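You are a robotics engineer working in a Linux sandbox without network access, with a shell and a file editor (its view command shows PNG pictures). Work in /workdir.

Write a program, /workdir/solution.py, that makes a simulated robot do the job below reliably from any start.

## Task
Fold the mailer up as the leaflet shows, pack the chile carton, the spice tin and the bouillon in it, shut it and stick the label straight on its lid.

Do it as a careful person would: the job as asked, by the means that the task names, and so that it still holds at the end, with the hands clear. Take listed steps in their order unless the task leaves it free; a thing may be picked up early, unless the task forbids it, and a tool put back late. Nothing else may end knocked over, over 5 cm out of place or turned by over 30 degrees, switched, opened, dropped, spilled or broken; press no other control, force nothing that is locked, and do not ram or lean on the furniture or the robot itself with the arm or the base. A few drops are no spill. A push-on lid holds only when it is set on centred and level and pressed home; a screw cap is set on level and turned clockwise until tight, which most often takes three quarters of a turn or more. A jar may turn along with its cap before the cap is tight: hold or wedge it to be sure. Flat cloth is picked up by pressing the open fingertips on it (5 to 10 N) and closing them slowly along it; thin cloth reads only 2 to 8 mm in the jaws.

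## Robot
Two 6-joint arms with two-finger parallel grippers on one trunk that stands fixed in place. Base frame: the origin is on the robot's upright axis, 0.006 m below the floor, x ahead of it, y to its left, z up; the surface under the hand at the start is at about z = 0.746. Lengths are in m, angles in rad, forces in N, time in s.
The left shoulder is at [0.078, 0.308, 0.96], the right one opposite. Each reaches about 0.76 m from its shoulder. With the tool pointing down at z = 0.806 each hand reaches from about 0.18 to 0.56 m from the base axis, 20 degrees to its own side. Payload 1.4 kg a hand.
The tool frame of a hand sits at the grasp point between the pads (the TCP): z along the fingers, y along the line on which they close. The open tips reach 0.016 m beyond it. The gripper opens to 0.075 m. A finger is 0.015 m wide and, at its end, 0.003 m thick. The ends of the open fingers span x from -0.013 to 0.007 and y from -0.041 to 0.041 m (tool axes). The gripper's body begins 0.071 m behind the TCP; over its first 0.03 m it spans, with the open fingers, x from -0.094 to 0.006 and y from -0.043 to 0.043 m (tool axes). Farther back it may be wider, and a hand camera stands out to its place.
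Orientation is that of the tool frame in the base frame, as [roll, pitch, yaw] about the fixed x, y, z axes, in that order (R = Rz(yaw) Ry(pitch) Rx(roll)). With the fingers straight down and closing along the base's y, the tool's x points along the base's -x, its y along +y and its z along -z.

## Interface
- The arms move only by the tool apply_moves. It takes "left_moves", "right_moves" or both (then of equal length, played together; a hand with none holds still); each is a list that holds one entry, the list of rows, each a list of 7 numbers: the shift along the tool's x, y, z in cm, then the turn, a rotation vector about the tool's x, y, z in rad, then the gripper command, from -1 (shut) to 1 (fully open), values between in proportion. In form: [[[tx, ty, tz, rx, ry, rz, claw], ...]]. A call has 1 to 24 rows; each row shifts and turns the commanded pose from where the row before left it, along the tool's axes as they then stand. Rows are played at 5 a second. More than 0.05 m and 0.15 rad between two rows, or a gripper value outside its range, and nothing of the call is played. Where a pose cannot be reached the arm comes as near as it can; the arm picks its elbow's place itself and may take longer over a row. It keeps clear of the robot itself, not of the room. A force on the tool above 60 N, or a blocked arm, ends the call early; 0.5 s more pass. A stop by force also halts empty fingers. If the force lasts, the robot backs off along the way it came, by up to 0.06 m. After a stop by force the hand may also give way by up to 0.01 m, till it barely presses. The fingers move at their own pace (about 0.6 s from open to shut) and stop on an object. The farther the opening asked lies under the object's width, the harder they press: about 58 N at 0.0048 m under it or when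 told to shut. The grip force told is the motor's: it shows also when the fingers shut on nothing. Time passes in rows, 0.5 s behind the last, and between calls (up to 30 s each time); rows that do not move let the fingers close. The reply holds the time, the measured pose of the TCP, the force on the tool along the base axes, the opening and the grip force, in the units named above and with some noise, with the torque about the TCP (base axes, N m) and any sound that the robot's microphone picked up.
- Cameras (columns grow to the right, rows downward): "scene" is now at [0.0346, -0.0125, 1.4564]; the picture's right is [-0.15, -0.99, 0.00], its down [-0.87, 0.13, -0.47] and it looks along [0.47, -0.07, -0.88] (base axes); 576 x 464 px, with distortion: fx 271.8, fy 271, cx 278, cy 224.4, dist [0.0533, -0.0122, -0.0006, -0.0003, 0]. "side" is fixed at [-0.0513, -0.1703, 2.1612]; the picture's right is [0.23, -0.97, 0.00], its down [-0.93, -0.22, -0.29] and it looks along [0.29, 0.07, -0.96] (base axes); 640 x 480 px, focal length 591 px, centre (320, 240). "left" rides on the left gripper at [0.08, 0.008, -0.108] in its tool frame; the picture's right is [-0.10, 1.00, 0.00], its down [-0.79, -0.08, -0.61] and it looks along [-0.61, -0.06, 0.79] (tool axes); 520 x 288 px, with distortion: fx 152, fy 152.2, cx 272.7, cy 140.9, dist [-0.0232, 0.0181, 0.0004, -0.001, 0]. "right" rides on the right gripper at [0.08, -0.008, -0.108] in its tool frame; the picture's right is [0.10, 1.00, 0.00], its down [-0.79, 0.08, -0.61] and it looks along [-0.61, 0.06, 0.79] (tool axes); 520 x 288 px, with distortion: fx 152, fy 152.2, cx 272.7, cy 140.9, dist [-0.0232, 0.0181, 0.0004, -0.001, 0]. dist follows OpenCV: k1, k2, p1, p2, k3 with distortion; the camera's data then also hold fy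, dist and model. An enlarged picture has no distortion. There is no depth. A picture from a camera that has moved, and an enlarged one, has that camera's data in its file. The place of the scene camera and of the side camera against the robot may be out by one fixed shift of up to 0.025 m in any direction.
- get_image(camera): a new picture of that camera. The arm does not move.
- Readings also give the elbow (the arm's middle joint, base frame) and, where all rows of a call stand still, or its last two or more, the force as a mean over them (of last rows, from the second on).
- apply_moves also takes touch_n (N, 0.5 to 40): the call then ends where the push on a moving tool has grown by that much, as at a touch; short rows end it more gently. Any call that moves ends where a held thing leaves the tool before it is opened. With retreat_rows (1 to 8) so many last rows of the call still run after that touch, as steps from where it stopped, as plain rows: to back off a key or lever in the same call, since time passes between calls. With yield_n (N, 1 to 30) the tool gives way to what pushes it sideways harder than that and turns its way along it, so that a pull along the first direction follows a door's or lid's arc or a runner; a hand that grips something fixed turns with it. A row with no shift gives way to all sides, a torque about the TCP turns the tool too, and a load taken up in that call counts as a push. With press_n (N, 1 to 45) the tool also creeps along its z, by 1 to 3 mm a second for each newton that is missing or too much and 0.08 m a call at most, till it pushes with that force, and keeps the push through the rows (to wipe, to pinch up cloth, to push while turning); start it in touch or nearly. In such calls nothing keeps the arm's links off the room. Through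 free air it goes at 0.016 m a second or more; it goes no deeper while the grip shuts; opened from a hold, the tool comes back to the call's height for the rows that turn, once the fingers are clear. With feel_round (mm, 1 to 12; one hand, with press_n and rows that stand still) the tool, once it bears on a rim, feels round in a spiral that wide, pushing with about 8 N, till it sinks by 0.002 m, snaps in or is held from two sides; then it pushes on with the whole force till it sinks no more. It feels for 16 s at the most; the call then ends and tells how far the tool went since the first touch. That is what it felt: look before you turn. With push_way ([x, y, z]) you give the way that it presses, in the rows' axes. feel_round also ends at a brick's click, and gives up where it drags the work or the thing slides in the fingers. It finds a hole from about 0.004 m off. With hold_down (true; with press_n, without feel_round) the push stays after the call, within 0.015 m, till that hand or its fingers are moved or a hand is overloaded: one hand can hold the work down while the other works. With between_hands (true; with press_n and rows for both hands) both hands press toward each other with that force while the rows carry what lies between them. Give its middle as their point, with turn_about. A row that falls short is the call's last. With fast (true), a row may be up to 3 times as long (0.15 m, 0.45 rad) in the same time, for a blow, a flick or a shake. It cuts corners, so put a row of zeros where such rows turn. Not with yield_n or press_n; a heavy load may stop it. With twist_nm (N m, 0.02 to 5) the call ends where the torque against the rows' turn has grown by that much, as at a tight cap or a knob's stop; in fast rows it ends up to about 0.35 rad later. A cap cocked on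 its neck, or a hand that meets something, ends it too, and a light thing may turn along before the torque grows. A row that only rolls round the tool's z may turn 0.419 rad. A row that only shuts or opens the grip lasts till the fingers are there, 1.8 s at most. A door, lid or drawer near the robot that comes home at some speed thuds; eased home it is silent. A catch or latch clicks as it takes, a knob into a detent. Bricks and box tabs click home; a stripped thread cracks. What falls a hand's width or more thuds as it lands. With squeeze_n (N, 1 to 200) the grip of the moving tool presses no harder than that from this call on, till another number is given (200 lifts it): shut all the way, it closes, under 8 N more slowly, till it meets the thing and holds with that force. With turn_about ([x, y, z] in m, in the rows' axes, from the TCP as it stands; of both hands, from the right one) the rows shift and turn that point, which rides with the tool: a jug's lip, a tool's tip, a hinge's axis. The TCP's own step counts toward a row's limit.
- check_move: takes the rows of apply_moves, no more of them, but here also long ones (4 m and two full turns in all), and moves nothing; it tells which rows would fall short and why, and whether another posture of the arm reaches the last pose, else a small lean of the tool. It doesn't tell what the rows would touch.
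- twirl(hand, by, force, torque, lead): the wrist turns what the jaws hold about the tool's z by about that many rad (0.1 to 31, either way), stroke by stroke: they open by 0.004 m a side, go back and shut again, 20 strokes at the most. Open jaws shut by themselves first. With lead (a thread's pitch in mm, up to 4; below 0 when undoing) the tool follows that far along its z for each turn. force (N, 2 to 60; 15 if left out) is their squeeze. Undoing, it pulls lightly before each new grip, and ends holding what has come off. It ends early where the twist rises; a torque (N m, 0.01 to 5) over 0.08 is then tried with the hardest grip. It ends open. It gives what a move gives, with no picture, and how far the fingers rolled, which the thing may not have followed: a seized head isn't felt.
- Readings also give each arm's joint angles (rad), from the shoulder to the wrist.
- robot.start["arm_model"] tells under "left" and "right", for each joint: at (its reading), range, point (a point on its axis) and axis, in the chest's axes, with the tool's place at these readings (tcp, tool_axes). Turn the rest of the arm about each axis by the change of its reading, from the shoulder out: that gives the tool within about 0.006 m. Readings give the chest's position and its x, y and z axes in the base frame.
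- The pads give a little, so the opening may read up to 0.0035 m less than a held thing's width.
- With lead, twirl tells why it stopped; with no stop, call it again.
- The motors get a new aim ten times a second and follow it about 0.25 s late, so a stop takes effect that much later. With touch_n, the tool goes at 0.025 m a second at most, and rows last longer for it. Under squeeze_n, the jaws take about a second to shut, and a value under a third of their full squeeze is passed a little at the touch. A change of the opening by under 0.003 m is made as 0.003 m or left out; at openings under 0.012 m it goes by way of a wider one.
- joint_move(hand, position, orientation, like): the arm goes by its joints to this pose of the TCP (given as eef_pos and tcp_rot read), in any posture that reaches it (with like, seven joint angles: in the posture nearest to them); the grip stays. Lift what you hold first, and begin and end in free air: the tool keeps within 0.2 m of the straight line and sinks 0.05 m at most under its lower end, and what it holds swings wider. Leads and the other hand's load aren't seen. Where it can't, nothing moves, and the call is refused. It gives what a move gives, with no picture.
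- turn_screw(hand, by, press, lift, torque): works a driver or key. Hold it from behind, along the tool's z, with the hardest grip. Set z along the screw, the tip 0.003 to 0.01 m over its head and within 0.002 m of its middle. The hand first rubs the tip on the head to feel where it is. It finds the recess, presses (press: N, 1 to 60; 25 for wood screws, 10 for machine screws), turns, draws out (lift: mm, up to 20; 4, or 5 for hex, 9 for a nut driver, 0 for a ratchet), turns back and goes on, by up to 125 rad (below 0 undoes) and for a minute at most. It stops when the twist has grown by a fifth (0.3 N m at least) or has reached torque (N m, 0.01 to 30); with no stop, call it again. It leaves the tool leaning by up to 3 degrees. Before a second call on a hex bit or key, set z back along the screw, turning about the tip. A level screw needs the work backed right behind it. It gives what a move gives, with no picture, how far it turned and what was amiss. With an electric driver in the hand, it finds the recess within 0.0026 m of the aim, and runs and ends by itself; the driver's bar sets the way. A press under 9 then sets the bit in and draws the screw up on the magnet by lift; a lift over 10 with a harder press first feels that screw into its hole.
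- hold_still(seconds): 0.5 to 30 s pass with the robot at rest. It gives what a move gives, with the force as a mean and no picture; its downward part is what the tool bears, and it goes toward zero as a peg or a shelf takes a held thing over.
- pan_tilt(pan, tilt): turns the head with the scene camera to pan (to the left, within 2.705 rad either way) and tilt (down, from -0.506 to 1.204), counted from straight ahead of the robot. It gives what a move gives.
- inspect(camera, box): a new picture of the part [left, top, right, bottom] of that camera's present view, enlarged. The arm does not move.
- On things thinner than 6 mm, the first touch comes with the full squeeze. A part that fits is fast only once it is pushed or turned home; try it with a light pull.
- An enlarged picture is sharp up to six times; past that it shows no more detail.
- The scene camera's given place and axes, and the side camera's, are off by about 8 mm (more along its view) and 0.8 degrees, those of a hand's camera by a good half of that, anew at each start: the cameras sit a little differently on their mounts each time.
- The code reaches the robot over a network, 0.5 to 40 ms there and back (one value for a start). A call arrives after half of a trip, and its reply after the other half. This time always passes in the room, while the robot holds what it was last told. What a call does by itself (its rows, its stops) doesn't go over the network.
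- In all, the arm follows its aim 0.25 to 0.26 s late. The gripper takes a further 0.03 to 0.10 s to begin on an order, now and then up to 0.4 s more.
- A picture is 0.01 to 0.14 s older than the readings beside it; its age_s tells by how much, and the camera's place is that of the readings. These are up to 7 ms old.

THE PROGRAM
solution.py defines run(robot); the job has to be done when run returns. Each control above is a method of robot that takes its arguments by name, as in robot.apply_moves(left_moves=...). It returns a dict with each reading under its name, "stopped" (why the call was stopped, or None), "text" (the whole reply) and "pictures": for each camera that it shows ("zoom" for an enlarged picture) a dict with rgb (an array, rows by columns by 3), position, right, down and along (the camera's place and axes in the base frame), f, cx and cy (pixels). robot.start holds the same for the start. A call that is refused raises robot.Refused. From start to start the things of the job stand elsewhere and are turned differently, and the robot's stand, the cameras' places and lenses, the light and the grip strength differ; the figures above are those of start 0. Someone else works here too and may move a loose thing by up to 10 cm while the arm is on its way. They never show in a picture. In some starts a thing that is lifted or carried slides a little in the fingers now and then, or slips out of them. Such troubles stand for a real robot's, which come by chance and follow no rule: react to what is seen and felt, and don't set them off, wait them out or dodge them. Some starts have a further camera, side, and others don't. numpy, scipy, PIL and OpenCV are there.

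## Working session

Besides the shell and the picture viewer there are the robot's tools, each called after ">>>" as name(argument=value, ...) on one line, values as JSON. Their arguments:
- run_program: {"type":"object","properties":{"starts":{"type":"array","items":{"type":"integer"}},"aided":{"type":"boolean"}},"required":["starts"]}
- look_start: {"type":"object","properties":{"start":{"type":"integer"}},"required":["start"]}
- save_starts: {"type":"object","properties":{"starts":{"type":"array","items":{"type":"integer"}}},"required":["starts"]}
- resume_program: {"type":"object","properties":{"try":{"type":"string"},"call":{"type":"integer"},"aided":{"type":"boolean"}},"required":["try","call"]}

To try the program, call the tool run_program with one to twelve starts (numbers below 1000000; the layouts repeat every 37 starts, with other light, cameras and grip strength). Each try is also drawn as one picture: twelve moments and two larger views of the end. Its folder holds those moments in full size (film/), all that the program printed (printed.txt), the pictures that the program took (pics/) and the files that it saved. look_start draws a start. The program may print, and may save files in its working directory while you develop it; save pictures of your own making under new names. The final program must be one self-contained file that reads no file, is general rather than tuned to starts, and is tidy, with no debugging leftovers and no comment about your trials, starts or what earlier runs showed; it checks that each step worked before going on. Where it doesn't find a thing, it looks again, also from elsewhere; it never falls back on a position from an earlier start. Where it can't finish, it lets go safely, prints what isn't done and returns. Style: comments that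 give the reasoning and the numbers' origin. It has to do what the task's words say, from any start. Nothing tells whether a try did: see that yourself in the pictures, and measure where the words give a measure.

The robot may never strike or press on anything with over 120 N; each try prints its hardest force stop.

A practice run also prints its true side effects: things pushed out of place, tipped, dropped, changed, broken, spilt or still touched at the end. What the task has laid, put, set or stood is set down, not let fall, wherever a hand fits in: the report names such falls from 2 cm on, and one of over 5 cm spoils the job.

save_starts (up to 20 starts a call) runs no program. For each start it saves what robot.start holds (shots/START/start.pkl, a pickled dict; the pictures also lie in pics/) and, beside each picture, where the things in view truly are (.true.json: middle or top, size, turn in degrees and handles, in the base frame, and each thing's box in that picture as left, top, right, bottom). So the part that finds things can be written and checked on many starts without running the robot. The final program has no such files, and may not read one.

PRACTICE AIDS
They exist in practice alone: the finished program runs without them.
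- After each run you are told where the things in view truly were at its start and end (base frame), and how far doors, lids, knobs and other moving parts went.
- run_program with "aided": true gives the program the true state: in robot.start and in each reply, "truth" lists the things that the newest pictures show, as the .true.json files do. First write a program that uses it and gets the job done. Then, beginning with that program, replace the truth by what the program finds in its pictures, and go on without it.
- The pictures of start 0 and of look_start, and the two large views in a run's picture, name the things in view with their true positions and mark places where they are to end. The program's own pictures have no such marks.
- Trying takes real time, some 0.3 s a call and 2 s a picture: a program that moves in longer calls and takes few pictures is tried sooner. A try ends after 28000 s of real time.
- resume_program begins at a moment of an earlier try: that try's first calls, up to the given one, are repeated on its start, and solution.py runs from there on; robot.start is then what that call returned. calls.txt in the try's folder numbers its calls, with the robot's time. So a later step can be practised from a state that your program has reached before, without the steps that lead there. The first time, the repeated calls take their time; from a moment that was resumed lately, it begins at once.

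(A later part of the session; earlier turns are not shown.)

```bash
cd /workdir && for s in 51 56; do grep -B5 -A4 "^!! [0-9]* picked_up" runs/093_start$s/log.txt | sed 's/ f[-0-9]*,[-0-9,]*//g;s/MAI[-0-9,\/]* //' | cut -c1-105; done; grep -B4 -A12 "^!! [0-9]* put_in.*held" runs/093_start56/log.txt | sed 's/ f[-0-9]*,[-0-9,]*//g;s/MAI[-0-9,\/]* //' | cut -c1-105 | head -14; sed -n 1,57p src/47_job.py | cut -c1-175
```

```text
439 picked_up l-313,89,5 e0,-2,-2 |
440 picked_up l-313,89,5 e0,-1,-2 |
441 picked_up l-313,89,5 e0,-1,-2 w51.3/2 |
442 picked_up l-313,89,5 e0,-1,-2 |
443 picked_up l-313,89,5 e0,-1,-2 |
!! 444 picked_up stopped in row 4 (left hand): the held thing left the tool; the commanded pose is now th
446 picked_up l-313,88,3 e0,1,0 w50.8/4 | CAR469,301,753/-30/0
447 picked_up l-313,88,3 e0,1,0 w50.8/4 |
448 picked_up l-313,89,30 e1,0,-1 w50.8/4 | CAR468,299,778/-30/1
plan l pack_lowering lean=16 | lid:16 tuck:18 Lw:4 (1s)
--
499 recheck spice tin None True 0.98 err 1,-1,-1/-0
500 recheck bouillon None True 0.96 err 0,-1,1/0
easiest r pack_pick 26,6,0 plate:27
easiest r pack_pick -3,10,0 plate:9
504 recheck bouillon right True 0.77 err 1,0,1/-1
!! 505 picked_up right hand out of reach, approached as far as the arm can: row 2 (row 2: the arm would m
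506 picked_up r341,-180,27 e1,1,-1 |
>> While trying to pack the bouillon: out of reach.
507 insist r341,-180,57 e4,6,1 |
512 recheck bouillon None True 0.96 err 0,0,1/0
510 picked_up r380,-125,5 e-2,-4,-2 |
511 picked_up r380,-125,5 e-2,-3,-2 |
512 picked_up r380,-125,5 e-2,-3,-2 w47.9/2 | BOU305,-375,740/-49/0
513 picked_up r380,-125,5 e-1,-3,-2 |
514 picked_up r380,-125,5 e-1,-3,-2 |
!! 515 picked_up stopped in row 7 (right hand): the held thing left the tool; the commanded pose is now t
!! 516 picked_up stopped (right hand): the held thing left the tool; the commanded pose is now the measur
517 picked_up r379,-128,3 e0,0,0 w44.3/50 | BOU306,-375,740/-49/0
518 picked_up r379,-128,3 e0,0,0 w44.3/50 |
519 picked_up r380,-125,29 e-1,0,0 w44.3/51 | BOU308,-376,766/-49/1
plan r pack_lowering lean=16 | lid:13 tuck:12 Rw:3 (1s)
# ---------------------------------------------- keeping track of the things

ROUGH_TABLE = 0.742     # from the robot's description, to about 0.01 m; the calibration measures it


class Job(Mover):
    """Moves the arms, and keeps up what is known of the mailer and of the things around it."""

    def __init__(self, robot):
        super().__init__(Hands(robot), Room(Mailer(frame(pos=ROUGH_TABLE * EZ)), ROUGH_TABLE))
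        self.eyes = Eyes(self.hands, self.room)
        self.covered = set()        # creases that no longer show
        self.hiding = []            # the corners, in its frame, of things that lie in or on the mailer
        self.seen_angles = dict(self.mailer.angles)
        self.work_place = None      # the pose in which the blank is to be folded
        self.room_lacking = 0       # mm by which the next pack has to go beside its place
        self.missed_at = {}         # the corners at which a hand last failed to see a thing
        self.random = np.random.default_rng(1)

    def lookouts(self):
        """Cameras to look with (None is the head's): as they stand, and then with each hand somewhere else."""
        yield from (None, self.left, self.right)
        for shift in ((0.02, 0.2, 0), (0.14, -0.04, 0), (-0.02, -0.1, 0.03)):
            for arm in (self.left, self.right):
                self.travel(arm, shifted(self.rest_pose(arm), np.multiply(shift, (1, arm.sign, 1))))
                yield from (None, arm)

    def recheck(self, name, camera=None, thing=None):
        """Look closely where a thing is thought to be, and tell whether it is there; None if that place is hidden."""
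        new, thing = thing is not None, thing or self.room.things[name]
        least = 0.87 if name not in PACKS and (new or not camera) else 0.75 if new else 0.62      # a near hand shades the thing
        view = self.eyes.view(camera, thing.corners(0.03), [name])
        if name in PACKS:
            shown, (match, pose) = share_shown(view, thing), fit_pack(view, name, thing)
        else:
            shown, (match, pose) = share_shown(view, thing.label()), fit_feeder(view, thing, new)
        found = bool(match > least) if shown > 0.6 or shown > 0.3 and match > 0.93 else None
        if found:
            self.room.things[name] = type(thing)(pose, 2 * thing.half)
        return found

    def has_moved(self, name, camera=None):
        """Whether someone has moved a thing since it was found. A view that has told so wrongly is not asked again."""
        before = self.room.things[name].corners()
        if np.allclose(before, self.missed_at.pop(name, np.inf), atol=5 * MM):
            return False
        if self.recheck(name, camera) is False or not np.allclose(self.room.things[name].corners(), before, atol=0.01):
            self.missed_at[name] = before
        return name in self.missed_at

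    def update(self, name):
        """Find a thing anew unless the first camera that shows its place shows it there."""
        sightings = (self.recheck(name, camera) for camera in (None, self.right, self.left))
        if name not in self.room.things or not next((found for found in sightings if found is not None), True):
            self.find(name)
            self.park(self.left, self.right)
```

```bash
cd /workdir && wc -l src/*.py
```

```text
   131 src/10_kin.py
   239 src/15_arm.py
   142 src/20_see.py
   127 src/25_blank.py
    95 src/30_mailer.py
   180 src/35_plan.py
   186 src/40_eyes.py
   221 src/45_move.py
   217 src/47_job.py
    97 src/48_slide.py
   230 src/49_packs.py
   133 src/49_place.py
   447 src/50_fold.py
   178 src/60_lid.py
   190 src/65_label.py
    17 src/70_run.py
  2830 total
```

```bash
cd /workdir && cat src/45_move.py
```

```text
# ------------------------------------------------------------ planned moves

NO_PUSH = np.zeros(3)


def is_firm(push):
    return push is not None and np.linalg.norm(push) > 5


def moved(steps, shift):
    return [Step(shifted(step.pose, shift), step.push, step.opening, step.rows, step.folds) for step in steps]


class Manoeuvre:
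    """Steps for one arm that depend on some settings, each (preferred, least, most), which planning may vary."""

    def __init__(self, arm, make, touch={}, **free):
        self.arm, self.make, self.touch, self.free = arm, make, touch, free
        self.settings, self.performed = None, False

    def steps(self):
        return self.make(**self.settings)


class Mover:
    """Plans and plays moves that keep clear of the room and of the other arm."""

    def __init__(self, hands, room):
        self.hands, self.room, self.mailer = hands, room, room.mailer
        self.left, self.right = hands.left, hands.right
        self.steadying = None       # the arm that last held the mailer for the other

    def other(self, arm):
        return self.left if arm is self.right else self.right

    def balls_of(self, arm, steps=None):
        """The balls that cover an arm along some steps, or else as it stands: in its true and in its commanded postures."""
        states = [(arm.roughly(step.pose)[0], step.push) for step in steps or ()] or [(arm.aim, arm.push)]
        real, commanded = [q for q, _ in states], [q + arm.lead_for(q, push) for q, push in states if is_firm(push)]
        return [np.reshape([arm_balls(arm, q) for q in postures], (-1, len(BALL_RADII), 3)) for postures in (real, commanded)]

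    def strains(self, arm, steps, touch={}, beside=None):
        """The worst strains along some steps. `beside` are steps that the other arm takes meanwhile or later."""
        other, opening, worst = self.other(arm), (arm.claw + 1) * 0.0375, {}
        others = self.balls_of(other, beside)
        swept = [flap for step in beside or () if step.folds for flap in raised_flaps(self.mailer, step.folds)]
        for step in steps:
            opening = opening if step.opening is None else step.opening
            q, margin = arm.roughly(step.pose)
            flaps = raised_flaps(self.mailer, step.folds) + (swept if step is steps[-1] else [])
            strains = self.room.strains(arm, step.pose, q, opening, flaps, others, touch)
            if is_firm(step.push):
                # The robot checks its commanded posture, which under a firm push is well off the true one.
                strains |= self.room.body_strains(arm_balls(arm, q + arm.lead_for(q, step.push)), others, real=False)
            for name, strain in (strains | {"reach": 150 * max(0.12 - margin, 0)}).items():
                worst[name] = max(worst.get(name, 0), strain)
        return worst

    def plan(self, manoeuvre, beside=None):
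        """Choose a manoeuvre's settings; gives the strain that is left."""
        def cost(settings):
            return sum(self.strains(manoeuvre.arm, manoeuvre.make(**settings), manoeuvre.touch, beside).values())

        manoeuvre.settings = search(cost, manoeuvre.free, manoeuvre.settings)
        return cost(manoeuvre.settings)

    def easiest(self, manoeuvres):
        strains = {manoeuvre: self.plan(manoeuvre) for manoeuvre in manoeuvres}
        best = min(strains, key=lambda manoeuvre: strains[manoeuvre] + reluctance(manoeuvre.free, manoeuvre.settings))
        return strains[best], best

    def steps_for(self, manoeuvre, beside=None):
        self.plan(manoeuvre, beside)
        return manoeuvre.steps()

    def rest_pose(self, arm):
        return frame(pointing(-EZ, -EX), (0.3, -arm.sign * 0.36, self.room.table + 0.2))

    def way_strains(self, arm, postures, opening):
        """The strains all along a way through some postures."""
        flaps, others = raised_flaps(self.mailer), self.balls_of(self.other(arm))
        passed = [q for a, b in zip(postures, postures[1:]) for q in np.linspace(a, b, int(np.abs(b - a).max() / 0.06) + 2)]
        poses = [arm.chain.pose(q + arm.offsets) @ TIP for q in passed]
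        lowest = min(poses[0][2, 3], poses[-1][2, 3], self.room.table + 0.04) - 5 * MM
        return np.array([max(lowest - pose[2, 3], 0) / MM + sum(self.room.strains(arm, pose, q, opening, flaps, others, load=arm.load).values())
                         for pose, q in zip(poses, passed)])

    def clear_way(self, arm, pose, opening):
        """The postures to pass on the way to a pose. Plain ways are tried first, then ways over random places near
        both ends, and then the best one is varied, till no part of it is tighter than its ends."""
        def allowed(q):
            return np.clip(q, *(arm.chain.limits + (0.12, -0.12)).T)

        def aside(at, back=0.09, shift=(0, 0, 0)):
            return allowed(arm.roughly(shifted(at @ frame(pos=-back * EZ), shift))[0])

        def anywhere(at):
            return aside(at, random.uniform(0, 0.12), random.uniform((-0.08, -0.1, 0), (0.03, 0.1, 0.12)))

        def ways():
            over = [aside(end, 0, (max(here[2, 3], pose[2, 3]) + 0.025 - end[2, 3]) * EZ) for end in (here, pose)]
            yield from ([], over, [aside(pose)], [aside(here)], [aside(here), aside(pose)], [aside(here), home, aside(pose)])
            yield from ([anywhere(here), *[home][:count % 2], anywhere(pose)] for count in range(20))
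            yield from ([allowed(q + random.normal(0, 0.15, 6) * (random.random() < 0.6)) for q in best or [home]] for _ in range(80))

        here, home, random = arm.goal, arm.roughly(self.rest_pose(arm))[0], np.random.default_rng(0)
        least, best = np.inf, None
        for way in (way for way in ways() if all(arm.chain.solve(arm.chain.pose(q))[1] > 0.05 for q in way)):
            strains = self.way_strains(arm, [arm.aim, *way, arm.roughly(pose)[0]], opening)
            if np.all(strains < 2 + np.maximum(np.minimum.accumulate(strains), np.minimum.accumulate(strains[::-1])[::-1])):
                return way
            if strains @ strains + 5 * len(strains) < least:
                least, best = strains @ strains + 5 * len(strains), way
        return best

    def travel(self, arm, pose, opening=None, rest=0):
        """Go through free air to a pose."""
        way, arm.trim = self.clear_way(arm, pose, max(arm.width, (arm.claw + 1) * 0.0375, opening or 0)), np.zeros(6)
        self.move(arm, [Step(via, opening=opening) for via in (*map(arm.true_pose, way), pose)], pace=0.04, by_joints=True, rest=rest)

    def reach(self, arm, step):
        self.travel(arm, step.pose, step.opening, rest=1)
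        if np.linalg.norm(arm.pose[:3, 3] - arm.goal[:3, 3]) > 0.015:
            raise Trouble(f"something is in the {arm.side} hand's way")

    def parked(self, arm):
        return np.allclose(arm.goal, self.rest_pose(arm), atol=0.03)

    def park(self, *arms):
        for arm in arms:
            if not self.parked(arm):
                self.travel(arm, self.rest_pose(arm), rest=2)

    def let_go(self, arm):
        eased, lifted = Step(arm.goal, NO_PUSH, rows=3), Step(shifted(arm.goal, (0.085 if arm.holding else 0.03) * EZ), rows=2)
        if arm.holding:
            self.release(arm, [eased, Step(arm.goal, opening=arm.width + 0.028, rows=4)])
        self.hands.move({arm: [eased, lifted]}, rest=0)

    def withdraw(self, *arms):
        """Let go and park; a hand that holds the mailer down goes last. An arm that is stopped tries again after the other."""
        for arm in 3 * sorted(arms, key=lambda arm: arm is self.steadying):
            if not self.parked(arm):
                self.let_go(arm)
                with suppress(Trouble):
                    self.park(arm)
        if not all(map(self.parked, arms)):
            raise Trouble("the arms cannot get clear")

    def move_both(self, paths, **options):
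        if min(arm.roughly(step.pose)[1] for arm, steps in paths.items() for step in steps) < -0.08:
            raise Trouble("that is out of reach")
        stopped = self.hands.move(paths, **options)
        if stopped:
            self.room.caution += 5 * MM * ("meet" in stopped or "reach" in stopped)
            raise Trouble(stopped)

    def move(self, arm, steps, **options):
        self.move_both({arm: steps}, **options)

    def rub(self, steps):
        """Take one step with card sliding between the fingers, which the robot takes for a lost load and stops."""
        for _ in range(4):
            try:
                return self.move_both({arm: [step] for arm, step in steps.items()})
            except Trouble as trouble:
                if "left the tool" not in str(trouble):
                    raise

    def bear_on(self, steps, ways, leads):
        """Take a step with one or both arms against springs of uncertain force. The arms are soft, so each aims
        ahead by its lead; that grows here as long as the hand is found off along one of its ways."""
        for _ in range(4):
            self.rub({arm: moved([step], leads.setdefault(arm, np.zeros(3)))[0] for arm, step in steps.items()})
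            short = {arm: ways[arm] @ (step.pose - arm.pose)[:3, 3] for arm, step in steps.items()}
            off = [arm for arm in steps if np.abs(short[arm]).max() > 2.8 * MM]
            if not off:
                break
            for arm in off:     # correcting all of it would make the joints hunt
                leads[arm] = np.clip(leads[arm] + 0.7 * np.clip(short[arm], -9 * MM, 9 * MM) @ ways[arm], -0.028, 0.028)
        for step in steps.values():
            self.mailer.angles |= step.folds or {}

    def perform(self, manoeuvre):
        first, *steps = self.steps_for(manoeuvre)
        self.reach(manoeuvre.arm, first)
        self.move(manoeuvre.arm, steps, rest=0)
        manoeuvre.performed = True
        self.park(manoeuvre.arm)

    def grip(self, arm, force):
        arm.claw, arm.holding = -1.0, True
        self.move(arm, [Step(arm.goal, rows=5)], squeeze_n=force)

    def clasp(self, arm, width, slack):
        """Grip a carton that is `width` wide, and up to `slack` wider as the fingers meet it. Their aim moves in jumps of 3 mm,
        whatever the limit on their squeeze, and a carton cracks when a jump ends that deep in it.
        So they start from where the second jump ends just inside, and then from a little nearer, till they hold."""
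        def aim(opening, rows, squeeze):
            arm.claw = claw_for(opening)
            self.hands.move({arm: Step(arm.goal, rows=rows)}, rest=0, squeeze_n=squeeze)

        for end in np.arange(width - 2.4 * MM, width + slack - 0.9 * MM, 0.7 * MM)[::-1]:
            aim(end + 14 * MM, 3, 2)
            aim(end + 6 * MM, 3, 200)
            aim(end + 0.5 * MM, 8, 2)
            if arm.grip_force > 3 and arm.width < end + 2.5 * MM:
                break
        arm.holding = True
        aim(min(end + 0.5 * MM, width - 1.2 * MM), 2, 2)

    def release(self, arm, steps):
        """Open the fingers, and only then lift the limit on their squeeze, which makes them slow and inexact."""
        self.hands.move({arm: steps}, rest=0)
        self.hands.move({arm: Step(arm.goal)}, rest=0, squeeze_n=200)
        arm.holding = False

    def wait(self, seconds):
        self.hands.robot.hold_still(seconds=seconds)
```

```bash
cd /workdir && cat src/49_packs.py
```

```text
# -------------------------------------------------------- handling the packs

def pack_grip(pack, back, skew=0):
    """The hand's pose in a pack's frame: it leans back along the pack, with the fingertips 6 mm over the table."""
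    return frame(turn(EZ, skew * DEG) @ turn(EY, back * DEG) @ pointing(-EZ, EX), (0, 0, 6 * MM - pack.half[2]))


def is_on_edge(pack):
    return bool(pack.half[2] > pack.half[1])


def pack_pick(job, name, back, skew):
    """The easiest way to pick up a pack, with the fingers up to `skew` degrees askew: its strain and the manoeuvre."""
    pack = job.room.things[name]

    def pick(arm, end):
        def make(back, skew, opening):
            at = pack.pose @ pack_grip(pack, back, end + skew)
            return [Step(shifted(at, 0.045 * EZ), opening=opening), Step(at, rows=4), Step(shifted(at, 0.025 * EZ), rows=3)]

        return Manoeuvre(arm, make, {name: 40}, back=back, skew=(0, -skew, skew), opening=(0.075, 2 * pack.half[1] + 0.016, 0.075))

    return (np.inf, None) if is_on_edge(pack) else job.easiest(pick(arm, end) for arm in (job.left, job.right) for end in (0, 180))


@contextmanager
def picked_up(job, name, pick):
    """Take a pack, and give the hand's pose against it. After trouble on the way it is put back, if it is still held."""
    def is_held():
        return arm.grip_force > 1.2 and abs(arm.width - 2 * pack.half[1]) < 0.008

    arm, pack = pick.arm, job.room.things[name]
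    above, at, lifted = pick.steps()
    job.travel(arm, above.pose, above.opening, rest=2)
    if job.has_moved(name, arm):
        raise Trouble(f"the {name} has moved")
    # Going down reverses some joints, which shifts the hand: so it settles only just over the pack.
    job.move(arm, [Step(shifted(at.pose, 0.02 * EZ), rows=2)])
    job.hands.settle(arm, within=2 * MM)
    job.move(arm, [at])
    if name == "spice tin":
        job.grip(arm, 10)
    else:
        job.clasp(arm, 2 * pack.half[1], 0.35 * MM * abs(pick.settings["skew"]))
    if not is_held():
        raise Trouble(f"the fingers have missed the {name}")
    del job.room.things[name]
    try:
        job.move(arm, [lifted])
        arm.load = carry(inverse(at.pose) @ pack.pose, np.sign(BALL) * (pack.half + 6 * MM))
        yield pack_grip(pack, pick.settings["back"], pick.settings["skew"])
    except Trouble:
        job.hands.move({arm: Step(arm.goal, rows=5)})
        if is_held() and arm.pose[2, 3] > at.pose[2, 3] + 0.01:
            job.travel(arm, above.pose)
            job.move(arm, [at])
        raise
    finally:
        arm.load = NO_LOAD


def bare_table(job, arm):
    """A test for points: do all lie on bare table? That is as pale as it is round the mailer; the floor is darker."""
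    def test(points):
        return np.any([view.sample(view.project(points)[None], light) > 0.8 for view, light in seen], axis=0).all()

    seen = []
    for view in (job.eyes.view(), job.eyes.view(arm)):
        light = soft(view.rgb.min(-1)) * view.open
        around = view.sample(view.project(carry(job.mailer.pose, EDGE_POINTS + 0.03 * EDGE_NORMALS))[None], light)
        seen.append((view, light / max(np.percentile(around, 80), 0.75)))
    return test


def is_handy(job, arm, name, pose):
    return sum(job.strains(arm, [Step(shifted(pose, 0.045 * EZ), opening=0.075), Step(pose)], {name: 200}).values()) < 4


def free_spots(job, name, arm, keep_out):
    """Poses on the table for a pack, the nearest first; those from which an arm could not pack it come last."""
    pack, is_bare = job.room.things[name], bare_table(job, arm)
    others = np.vstack([keep_out, *(carry(thing.pose, np.sign(BALL) * (thing.half + 0.02))
                                    for other, thing in job.room.things.items() if other != name)]) * (1, 1, 0)
    places = [(*(arm.chain.points[0, :2] + polar(reach, heading)), yaw) for heading in range(-60, 61, 5) for reach in np.arange(0.26, 0.57, 0.02)
              for yaw in (*np.radians(heading + np.array([180, 150, 210])), place_of(pack.pose)[2])]
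    for handy, place in product((True, False), sorted(places, key=lambda place: np.linalg.norm(place[:2] - pack.pose[:2, 3]))):
        spot = Block(on_table(*place, job.room.table + pack.half[2]), 2 * pack.half)
        if (spot.distance(others + spot.pose[2, 3] * EZ).min() > 0.022 and is_bare(carry(spot.pose, CUBE[::2] * pack.half))
                and is_handy(job, arm, name, spot.pose @ pack_grip(pack, 29)) == handy):
            yield spot.pose


def shove(job, name):
    """Push a pack that no hand can take toward the middle of a hand's reach, with the shut fingers. One that is on edge topples."""
    pack = job.room.things[name]

    def push(arm):
        radial = (pack.pose[:3, 3] - arm.chain.points[0]) * (1, 1, 0)
        wanted = 0.38 * unit(unit(radial) + 0.5 * EX) - radial
        # Pushed square on the middle of a side, it goes straight.
        way, half = max(((sign * pack.pose[:3, i], pack.half[i]) for i in range(is_on_edge(pack), 2) for sign in (1, -1)), key=lambda side: side[0] @ wanted)

        def make(gap, out, back, spin):
            rot, behind = turn(EZ, -np.pi / 2) @ leaning(arm, out, back, spin), pack.pose[:3, 3] - half * way + (pack.half[2] - 0.008) * EZ
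            return [Step(frame(rot, behind + along * way + up * EZ), None, 0, rows) for along, up, rows in (
                (-gap, 0.04, 1), (-gap, 0, 4), (0.06, 0, 12), (0.04, 0.04, 3))]

        return Manoeuvre(arm, make, {name: 200}, gap=(0.03, 0.01, 0.03), out=(0, -60, 60), back=(0, -50, 62), spin=(0, -120, 120))

    job.perform(job.easiest(push(arm) for arm in (job.left, job.right))[1])


def draw_along(job, name, shift):
    """Draw a pack along in the box with the shut fingers pressed on its top, while the other hand holds the far side wall down."""
    def make(out, back, spin):
        def at(share, up, force=0):
            rot = job.mailer.pose[:3, :3] @ leaning(arm, out, back, spin)
            return Step(frame(rot, pack.pose[:3, 3] + share * shift + (pack.half[2] + up) * EZ), -force * EZ, 0, 4)

        return [at(0.5, 0.075), at(0, 0.01), at(0, 0, 2), at(1, 0, 2), at(1, 0.01), at(1, 0.075)]

    pack = job.room.things[name]
    arm, job.steadying = (job.left, job.right) if in_mailer(job, name)[0].mean() < 0 else (job.right, job.left)
    steps = job.steps_for(Manoeuvre(arm, make, dict.fromkeys(PACKS, 30), out=(15, -20, 40), back=(15, 0, 46), spin=(20, -40, 100)))
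    wall = -100 * arm.sign
    pressing((wall, wall - 1, wall + 1), (0, -40, 20), 12, height=63)(job, job.steadying, steps)
    job.reach(arm, steps[0])
    job.move(arm, steps[1:3])
    job.bear_on({arm: steps[3]}, {arm: np.eye(3)[:2]}, {})
    pack.pose = shifted(pack.pose, shift)
    job.move(arm, steps[4:], rest=0)


def set_aside(job, name, keep_out):
    """Move a pack to where it is clear of some points and handy for packing; or at least toward that."""
    pack = job.room.things[name]
    strain, pick = pack_pick(job, name, (15, -30, 45), 10)
    if strain > 12:
        return shove(job, name)
    arm, grip = pick.arm, pack_grip(pack, pick.settings["back"], pick.settings["skew"])
    blank = carry(job.mailer.pose, footprint(job.mailer))       # with an awkward grip, only a halfway place may be in reach
    ways = (spot @ frame(turn(EZ, end)) @ grip for points in (keep_out, blank) for spot in free_spots(job, name, arm, points) for end in (0, np.pi))
    down = next((pose for pose in ways if is_handy(job, arm, name, pose)), None)
    if down is None:
        return shove(job, name)
    with picked_up(job, name, pick):
        job.travel(arm, shifted(down, 0.025 * EZ))
        job.move(arm, [Step(shifted(down, -MM * EZ), rows=5)])
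    job.room.things[name] = Block(down @ inverse(grip), 2 * pack.half)
    job.withdraw(arm)


# Where each pack is to lie (mm along the mailer's x): side by side, a fingertip apart, and 10 mm clear of where
# the lid's wings come down.
PACK_PLACES = {"chile carton": -53, "spice tin": 0, "bouillon": 55}


def in_mailer(job, name):
    """A pack's corners: their x, y and z (mm) in the mailer's frame."""
    return carry(inverse(job.mailer.pose), job.room.things[name].corners()).T / MM


def overhang(job, name):
    """How many mm a pack reaches from its own place into that of the next."""
    return in_mailer(job, name)[0].max() - PACK_PLACES[name] - PACKS[name][1] / 2 / MM


def pack_lowering(job, arm, x, size, grip):
    def make(lean):
        def at(x, z):
            """The fingers are thick at the height of the rim: beside a wall they lean away from it."""
            tilt = -np.sign(x) * lean * DEG
            middle = (x * MM, 3 * MM, z * MM + (CARD + size[2] + size[1] * abs(tilt)) / 2)
            return job.mailer.pose @ frame(turn(EY, tilt) @ turn(EZ, -np.pi / 2), middle) @ grip

        aside = 9 * (abs(x) < 20)
        return [Step(at(0.9 * x + aside / 2, 80)), Step(at(x + aside, 32)), Step(at(x + aside, 4), rows=3), Step(at(x, 3), rows=2),
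                Step(at(x, -1), rows=2), Step(at(x, -1), opening=size[1] + 0.005, rows=3),
                Step(at(0.9 * x, 24), rows=3), Step(at(0.5 * x, 90))]

    return Manoeuvre(arm, make, dict.fromkeys(PACKS, 60), lean=(0, 0, 16))


def put_in(job, name, x):
    # The hand leans back, or the fingers' slanting edge would meet the open lid.
    strain, pick = pack_pick(job, name, (29, 26, 46), 6)
    if strain > 12:
        middle = job.room.things[name].pose[:3, 3]
        if job.mailer.encloses(middle):      # but it lies too near a wall
            return draw_along(job, name, (carry(job.mailer.pose, x * MM * EX) - middle) * (1, 1, 0))
        return set_aside(job, name, around(job.mailer.corners(), 0.04))
    arm, size = pick.arm, 2 * job.room.things[name].half
    with picked_up(job, name, pick) as grip:
        job.travel(arm, job.steps_for(pack_lowering(job, arm, x, size, grip))[0].pose, rest=2)
        job.look()
        # It may have slid between the fingers on the way.
        match, held = fit_pack(job.eyes.view(arm), name, Block(arm.pose @ inverse(grip), size), free=(0, 4))
        if match > 0.7:
            grip = shifted(grip, -(grip @ inverse(arm.pose) @ held)[0, 3] * EX)
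        steps = job.steps_for(pack_lowering(job, arm, x, size, grip))
        job.move(arm, steps[:2])
        job.hands.settle(arm, within=1.5 * MM)
        job.move(arm, steps[2:3], rest=0)
        if arm.pose[2, 3] > arm.goal[2, 3] + 8 * MM:
            job.room_lacking = min(job.room_lacking + 3, 8)
            raise Trouble(f"the {name} has come down on something")
        job.bear_on({arm: steps[3]}, {arm: job.mailer.pose[:3, :1].T}, leads := {})
        down, opened = moved(steps[4:6], leads[arm])
        job.move(arm, [down])
    job.release(arm, opened)
    job.room.things[name] = Block(steps[4].pose @ inverse(grip), size)
    job.room.things[name].pose[:3, :3] = turn(EZ, place_of(job.mailer.pose)[2] - np.pi / 2)
    job.move(arm, steps[6:], rest=0)


def is_packed(job, name):
    """Whether a pack lies clear of the lid's wings and of its tuck flap, and leaves room for the next."""
    job.find(name)
    x, y, _ = in_mailer(job, name)
    return np.abs(x).max() < 88 and overhang(job, name) < 11 and -62 < y.min() and y.max() < 68


def packing(job):
    making_room(job)
    for name in 2 * list(PACKS):      # twice, as one may have pushed another
        insist(job, f"pack the {name}", lambda: is_packed(job, name), lambda: put_in(job, name, PACK_PLACES[name] + job.room_lacking), tries=7)
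        job.room_lacking = 0.7 * max(overhang(job, name), 0)
    job.hiding = [carry(inverse(job.mailer.pose), job.room.things.pop(name).corners(3 * MM)) for name in PACKS]
```

```bash
cd /workdir && sed -n 95,239p src/15_arm.py
```

```text
        """The row that brings the joints to q: each is led by its friction lag the way it is going."""
        self.way = np.clip(self.way + (q - self.aim) / 0.002, -1, 1)
        self.aim = q
        lead = self.lag * self.way + self.trim + self.lead_for(q, self.push)
        pose = self.chain.pose(np.clip(q + lead, *(self.chain.limits + (0.02, -0.02)).T))
        step, self.command = inverse(self.command) @ pose, pose
        spin = Rotation.from_matrix(step[:3, :3]).as_rotvec()
        return [*map(float, 100 * step[:3, 3]), *map(float, spin), float(self.claw)]


def halves(row):
    """Two rows that together make this one."""
    shift, spin = np.array(row[:3]) / 2, np.array(row[3:6]) / 2
    later = Rotation.from_rotvec(-spin).apply(shift)
    return [[*map(float, part), *map(float, spin), row[6]] for part in (shift, later)]


def pointing(along, edge):
    """Tool axes with the fingers pointing along one direction and their straight edge (camera side) toward another."""
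    z = unit(along)
    x = unit(edge - z * (z @ edge))
    return np.column_stack([x, np.cross(z, x), z])


def leaning(arm, out, back=0, spin=0):
    """Tool axes (in the mailer's) of a hand that leans to its own side and back toward the robot, in degrees.
    Its camera is on the robot's side; a spin of 90 brings that to the hand's own side."""
    return (turn(EY, arm.sign * out * DEG) @ turn(EX, back * DEG) @ turn(EZ, arm.sign * spin * DEG)
            @ pointing(-EZ, -EY))


def claw_for(opening):
    return float(np.clip(opening / 0.0375 - 1, -1, 1))


class Step:
    """A pose for the fingertips, the force (N) and the opening (m) they are to have there, and the fewest rows to it."""

    def __init__(self, pose, push=None, opening=None, rows=1, folds=None):
        self.pose, self.push, self.opening, self.rows, self.folds = pose, push, opening, rows, folds

    def held(self, seconds):
        return [self, Step(self.pose, self.push, rows=round(5 * seconds), folds=self.folds)]


class Hands:
    """Moves both arms along paths of true fingertip poses."""

    def __init__(self, robot):
        self.robot = robot
        self.arms = {side: Arm(side, robot.start) for side in SIDES}
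        self.left, self.right = self.arms["left"], self.arms["right"]
        self.clicks = 0

    def read(self, reply):
        self.clicks += reply["text"].count("click")
        for arm in self.arms.values():
            arm.read(reply)

    def play(self, rows, **options):
        try:
            reply = self.robot.apply_moves(**{arm.side + "_moves": [r] for arm, r in rows.items()}, **options)
        except self.robot.Refused as refusal:
            reply = self.robot.hold_still(seconds=0.5) | {"stopped": str(refusal)}
        self.read(reply)
        short = [arm for arm in rows if arm.side + " hand out of reach" in reply["text"]]
        for arm in self.arms.values() if reply["stopped"] else short:
            self.restate(arm)
        return reply["stopped"] or ("out of reach" if short else None)

    def restate(self, arm):
        """After a stop or a row that fell short the robot's commanded pose is unknown: give it outright."""
        angles = Rotation.from_matrix(arm.told[:3, :3]).as_euler("xyz")
        arm.adopt()
        try:
            self.read(self.robot.joint_move(hand=arm.side, position=arm.told[:3, 3].tolist(), orientation=angles.tolist()))
        except self.robot.Refused:
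            pass

    def move(self, paths, pace=0.025, by_joints=False, rest=2, **options):
        """Take each arm through its steps (equally many for each), at up to `pace` m a row; tell why it stopped."""
        paths = {arm: [s if isinstance(s, Step) else Step(s) for s in (path if isinstance(path, list) else [path])]
                 for arm, path in paths.items()}
        rows = {arm: [] for arm in paths}
        for steps in zip(*paths.values()):
            legs = [(arm, step, arm.angles_for(step.pose, arm.way)[0]) for arm, step in zip(paths, steps)]
            count = 1
            for arm, step, angles in legs:
                # A row may turn 0.15 rad; 0.1 leaves room for the friction leads changing sides.
                gap = inverse(arm.goal) @ step.pose
                spin = max(np.linalg.norm(rotvec(gap[:3, :3])), *np.abs(angles - arm.aim))
                count = max(count, step.rows, np.linalg.norm(gap[:3, 3]) / pace, spin / 0.1)
            count = int(np.ceil(count))
            for arm, step, angles in legs:
                aim, push, claw = arm.aim, arm.push, arm.claw
                if np.allclose(step.pose, arm.goal):
                    angles = aim
                for t in np.arange(1, count + 1) / count:
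                    if step.push is not None:
                        arm.push = push + t * (step.push - push)
                    if step.opening is not None:
                        arm.claw = claw + t * (claw_for(step.opening) - claw)
                    if by_joints or angles is aim:
                        rows[arm].append(arm.row_to(aim + t * (angles - aim)))
                    else:
                        rows[arm].append(arm.row_to(arm.angles_for(blend(arm.goal, step.pose, t), arm.way)[0]))
                arm.goal = step.pose
        for arm in rows:
            rows[arm] += [[0.0] * 6 + [float(arm.claw)]] * rest
        holds = {arm: Step(arm.goal, arm.push, rows=3) for arm in self.arms.values() if arm not in rows and arm.push.any()}
        stopped = self.play_all(rows, **options)
        if stopped and holds:       # a stop also lets off the hand that stood still
            self.move(holds)
        return stopped

    def play_all(self, rows, **options):
        """Play any number of rows, halving those that are too long for one."""
        steps, todo = [], list(zip(*rows.values()))
        while todo:
            step = todo.pop(0)
            if all(np.linalg.norm(row[:3]) < 4.9 and np.linalg.norm(row[3:6]) < 0.148 for row in step):
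                steps.append(step)
            else:
                todo[:0] = zip(*map(halves, step))
        for first in range(0, len(steps), 24):
            stopped = self.play(dict(zip(rows, map(list, zip(*steps[first:first + 24])))), **options)
            if stopped:
                return stopped
        return None

    def settle(self, *arms, within=0.8 * MM, tries=3):
        """In free air: correct the command by the readings until the fingertips are where they should be."""
        for _ in range(tries):
            off = [arm for arm in arms if np.linalg.norm(arm.pose[:3, 3] - arm.goal[:3, 3]) > within]
            if not off:
                return
            for arm in off:
                error = arm.aim - arm.q
                moves = np.abs(error) > 0.0012
                onward = moves & (error * arm.way > 0)
                arm.trim = np.clip(np.where(onward, arm.trim + error, np.where(moves, 0, arm.trim)), -0.03, 0.03)
                arm.way = np.where(moves & ~onward, np.sign(error), arm.way)
            self.play_all({arm: [arm.row_to(arm.aim), arm.row_to(arm.aim)] for arm in off})
```

```bash
cd /workdir && grep -n "squeeze\|left the tool" runs/093_start56/log.txt | cut -c1-230 | head -50; cat lg; cat tk
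```

```text
150:322 squeeze r100,-5,12 e-3,7,10 f-1,1,-7 w14.0/48 | MAI398,55,736/-85/2 Rt72 Ri101
151:323 squeeze r100,-5,12 e-3,8,14 f6,-3,-4 w8.6/55 | MAI399,56,738/-85/2 Lo1.8 Ri108
152:324 squeeze r100,-5,12 e0,-7,-2 f-3,4,22 w8.3/56 | MAI396,54,733/-86/0 Lo0.8
153:325 squeeze r100,-5,12 e0,-7,-2 f-3,2,23 w8.6/29 | MAI396,54,733/-87/0
154:326 squeeze r100,-5,12 e0,-7,-2 f-3,2,23 w8.6/23 |
155:327 squeeze r100,-5,12 e0,-7,-2 f-2,1,22 w9.0/17 |
156:!! 328 squeeze heard: click, click
157:328 squeeze r100,-5,12 e0,-7,-3 f-2,2,21 w9.4/12 | Rt81 Ri100
182:361 squeeze l-100,-30,12 e2,-1,3 f6,1,-9 w11.2/55 | MAI378,46,738/-86/3 Lt70 Li108
183:362 squeeze l-100,-30,12 e0,0,6 f-4,-2,-4 w8.6/55 | MAI379,46,739/-87/3 Lt79 Li101
184:363 squeeze l-100,-30,12 e-2,-7,0 f2,2,23 w8.6/55 | MAI376,44,736/-86/2
185:364 squeeze l-100,-30,12 e0,-5,-1 f0,1,21 w8.6/30 | MAI376,44,733/-86/0 F86
186:365 squeeze l-100,-30,12 e-1,-6,-2 f1,1,21 w9.0/23 |
187:!! 366 squeeze heard: click, click
188:366 squeeze l-100,-30,12 e-1,-5,-2 f0,0,22 w9.0/17 |
271:!! 490 set_aside stopped in row 1 (right hand): the held thing left the tool; the commanded pose is now the measured one
274:>> While trying to pack the bouillon: stopped in row 1 (right hand): the held thing left the tool; the commanded pose is now the measured one.
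287:!! 515 picked_up stopped in row 7 (right hand): the held thing left the tool; the commanded pose is now the measured one
288:!! 516 picked_up stopped (right hand): the held thing left the tool; the commanded pose is now the measured one
362:!! 647 guided stopped in row 4 (right hand): the held thing left the tool; the commanded pose is now the measured one
#!/bin/bash
# ./lg start from to : log lines of the newest run of that start between two call numbers
d=$(ls -d runs/*start$1 | tail -1); awk -v a=$2 -v b=${3:-9999} '{for(i=1;i<=2;i++) if($i ~ /^[0-9]+$/){n=$i;break}} n>=a && n<=b' $d/log.txt | cut -c1-${W:-150}
#!/bin/bash
# ./tk start from to: compact tuck log
W=300 ./lq "$@" | grep -v recheck | sed 's/ tuck_in//;s/ f[-0-9,]*//g;s/\([lr]\)-\?[0-9]*,71,48 e\([-0-9]*,[-0-9]*\),[-0-9]*/b\2/;s/MAI\([-0-9]*,[-0-9]*\),[0-9]*/M\1/;s/ |//' | cut -c1-${W:-100}
```

```bash
cd /workdir && W=190 ./lg 56 478 522; echo; grep -n "^48[5-9]\|^49[0-2]\|^50[89]\|^51[0-9]" runs/093_start56/calls.txt | cut -c1-200
```

```text
479 recheck bouillon right True 0.94 err 1,-2,0/0
480 picked_up r248,-161,24 e-1,-7,0 f0,0,1 |
483 picked_up r248,-161,5 e0,-1,0 f0,0,1 |
484 picked_up r248,-161,5 e0,-1,-1 f0,0,1 |
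485 picked_up r248,-161,5 e0,-1,-1 f0,0,1 |
486 picked_up r248,-161,5 e0,-1,-1 f0,0,1 w45.4/8 | BOU259,-246,740/8/0
487 picked_up r248,-161,5 e0,-1,-1 f0,0,1 w45.7/6 |
488 picked_up r248,-161,29 e0,2,2 f0,0,-2 w45.7/6 | BOU262,-246,767/8/1
489 set_aside travel | BOU305,-376,742/-49/3
!! 490 set_aside stopped in row 1 (right hand): the held thing left the tool; the commanded pose is now the measured one
492 set_aside r385,-120,24 e0,0,0 f-1,0,0 | BOU305,-376,740/-49/0
493 picked_up r385,-120,24 e0,0,0 f0,0,0 |
>> While trying to pack the bouillon: stopped in row 1 (right hand): the held thing left the tool; the commanded pose is now the measured one.
494 insist r385,-120,24 e0,0,0 f0,0,0 |
495 insist r385,-120,24 e0,0,0 f0,0,0 |
496 insist r385,-120,109 e2,3,0 f1,0,0 |
502 recheck bouillon None True 0.99 err 2,1,0/0
504 recheck bouillon right True 0.88 err 4,-3,0/-0
505 picked_up r380,-125,24 e-1,-5,-3 f0,0,1 |
509 picked_up r380,-125,5 e-2,-7,-2 f0,-3,10 |
510 picked_up r380,-125,5 e-2,-4,-2 f0,-1,5 |
511 picked_up r380,-125,5 e-2,-3,-2 f0,-1,4 |
512 picked_up r380,-125,5 e-2,-3,-2 f-1,-1,4 w47.9/2 | BOU305,-375,740/-49/0
513 picked_up r380,-125,5 e-1,-3,-2 f0,-1,3 |
514 picked_up r380,-125,5 e-1,-3,-2 f0,0,0 |
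!! 515 picked_up stopped in row 7 (right hand): the held thing left the tool; the commanded pose is now the measured one
!! 516 picked_up stopped (right hand): the held thing left the tool; the commanded pose is now the measured one
517 picked_up r379,-128,3 e0,0,0 f0,0,-1 w44.3/50 | BOU306,-375,740/-49/0
518 picked_up r379,-128,3 e0,0,0 f0,0,0 w44.3/50 |
519 picked_up r380,-125,29 e-1,0,0 f0,0,-2 w44.3/51 | BOU308,-376,766/-49/1
plan r pack_lowering lean=16 | lid:13 tuck:12 Rw:3 (1s)
521 put_in travel | BOU413,-39,829/4/16

485:485 919.8 s apply_moves
486:486 922.2 s apply_moves
487:487 923.6 s apply_moves
488:488 925.1 s apply_moves
489:489 928.3 s apply_moves
490:490 929.0 s apply_moves
491:491 929.7 s joint_move
492:492 930.5 s joint_move
508:508 951.3 s apply_moves
509:509 953.0 s apply_moves
510:510 954.9 s apply_moves
511:511 956.3 s apply_moves
512:512 958.6 s apply_moves
513:513 960.8 s apply_moves
514:514 962.1 s apply_moves
515:515 964.0 s apply_moves
516:516 965.1 s joint_move
517:517 965.8 s joint_move
518:518 966.8 s apply_moves
519:519 968.3 s apply_moves
```

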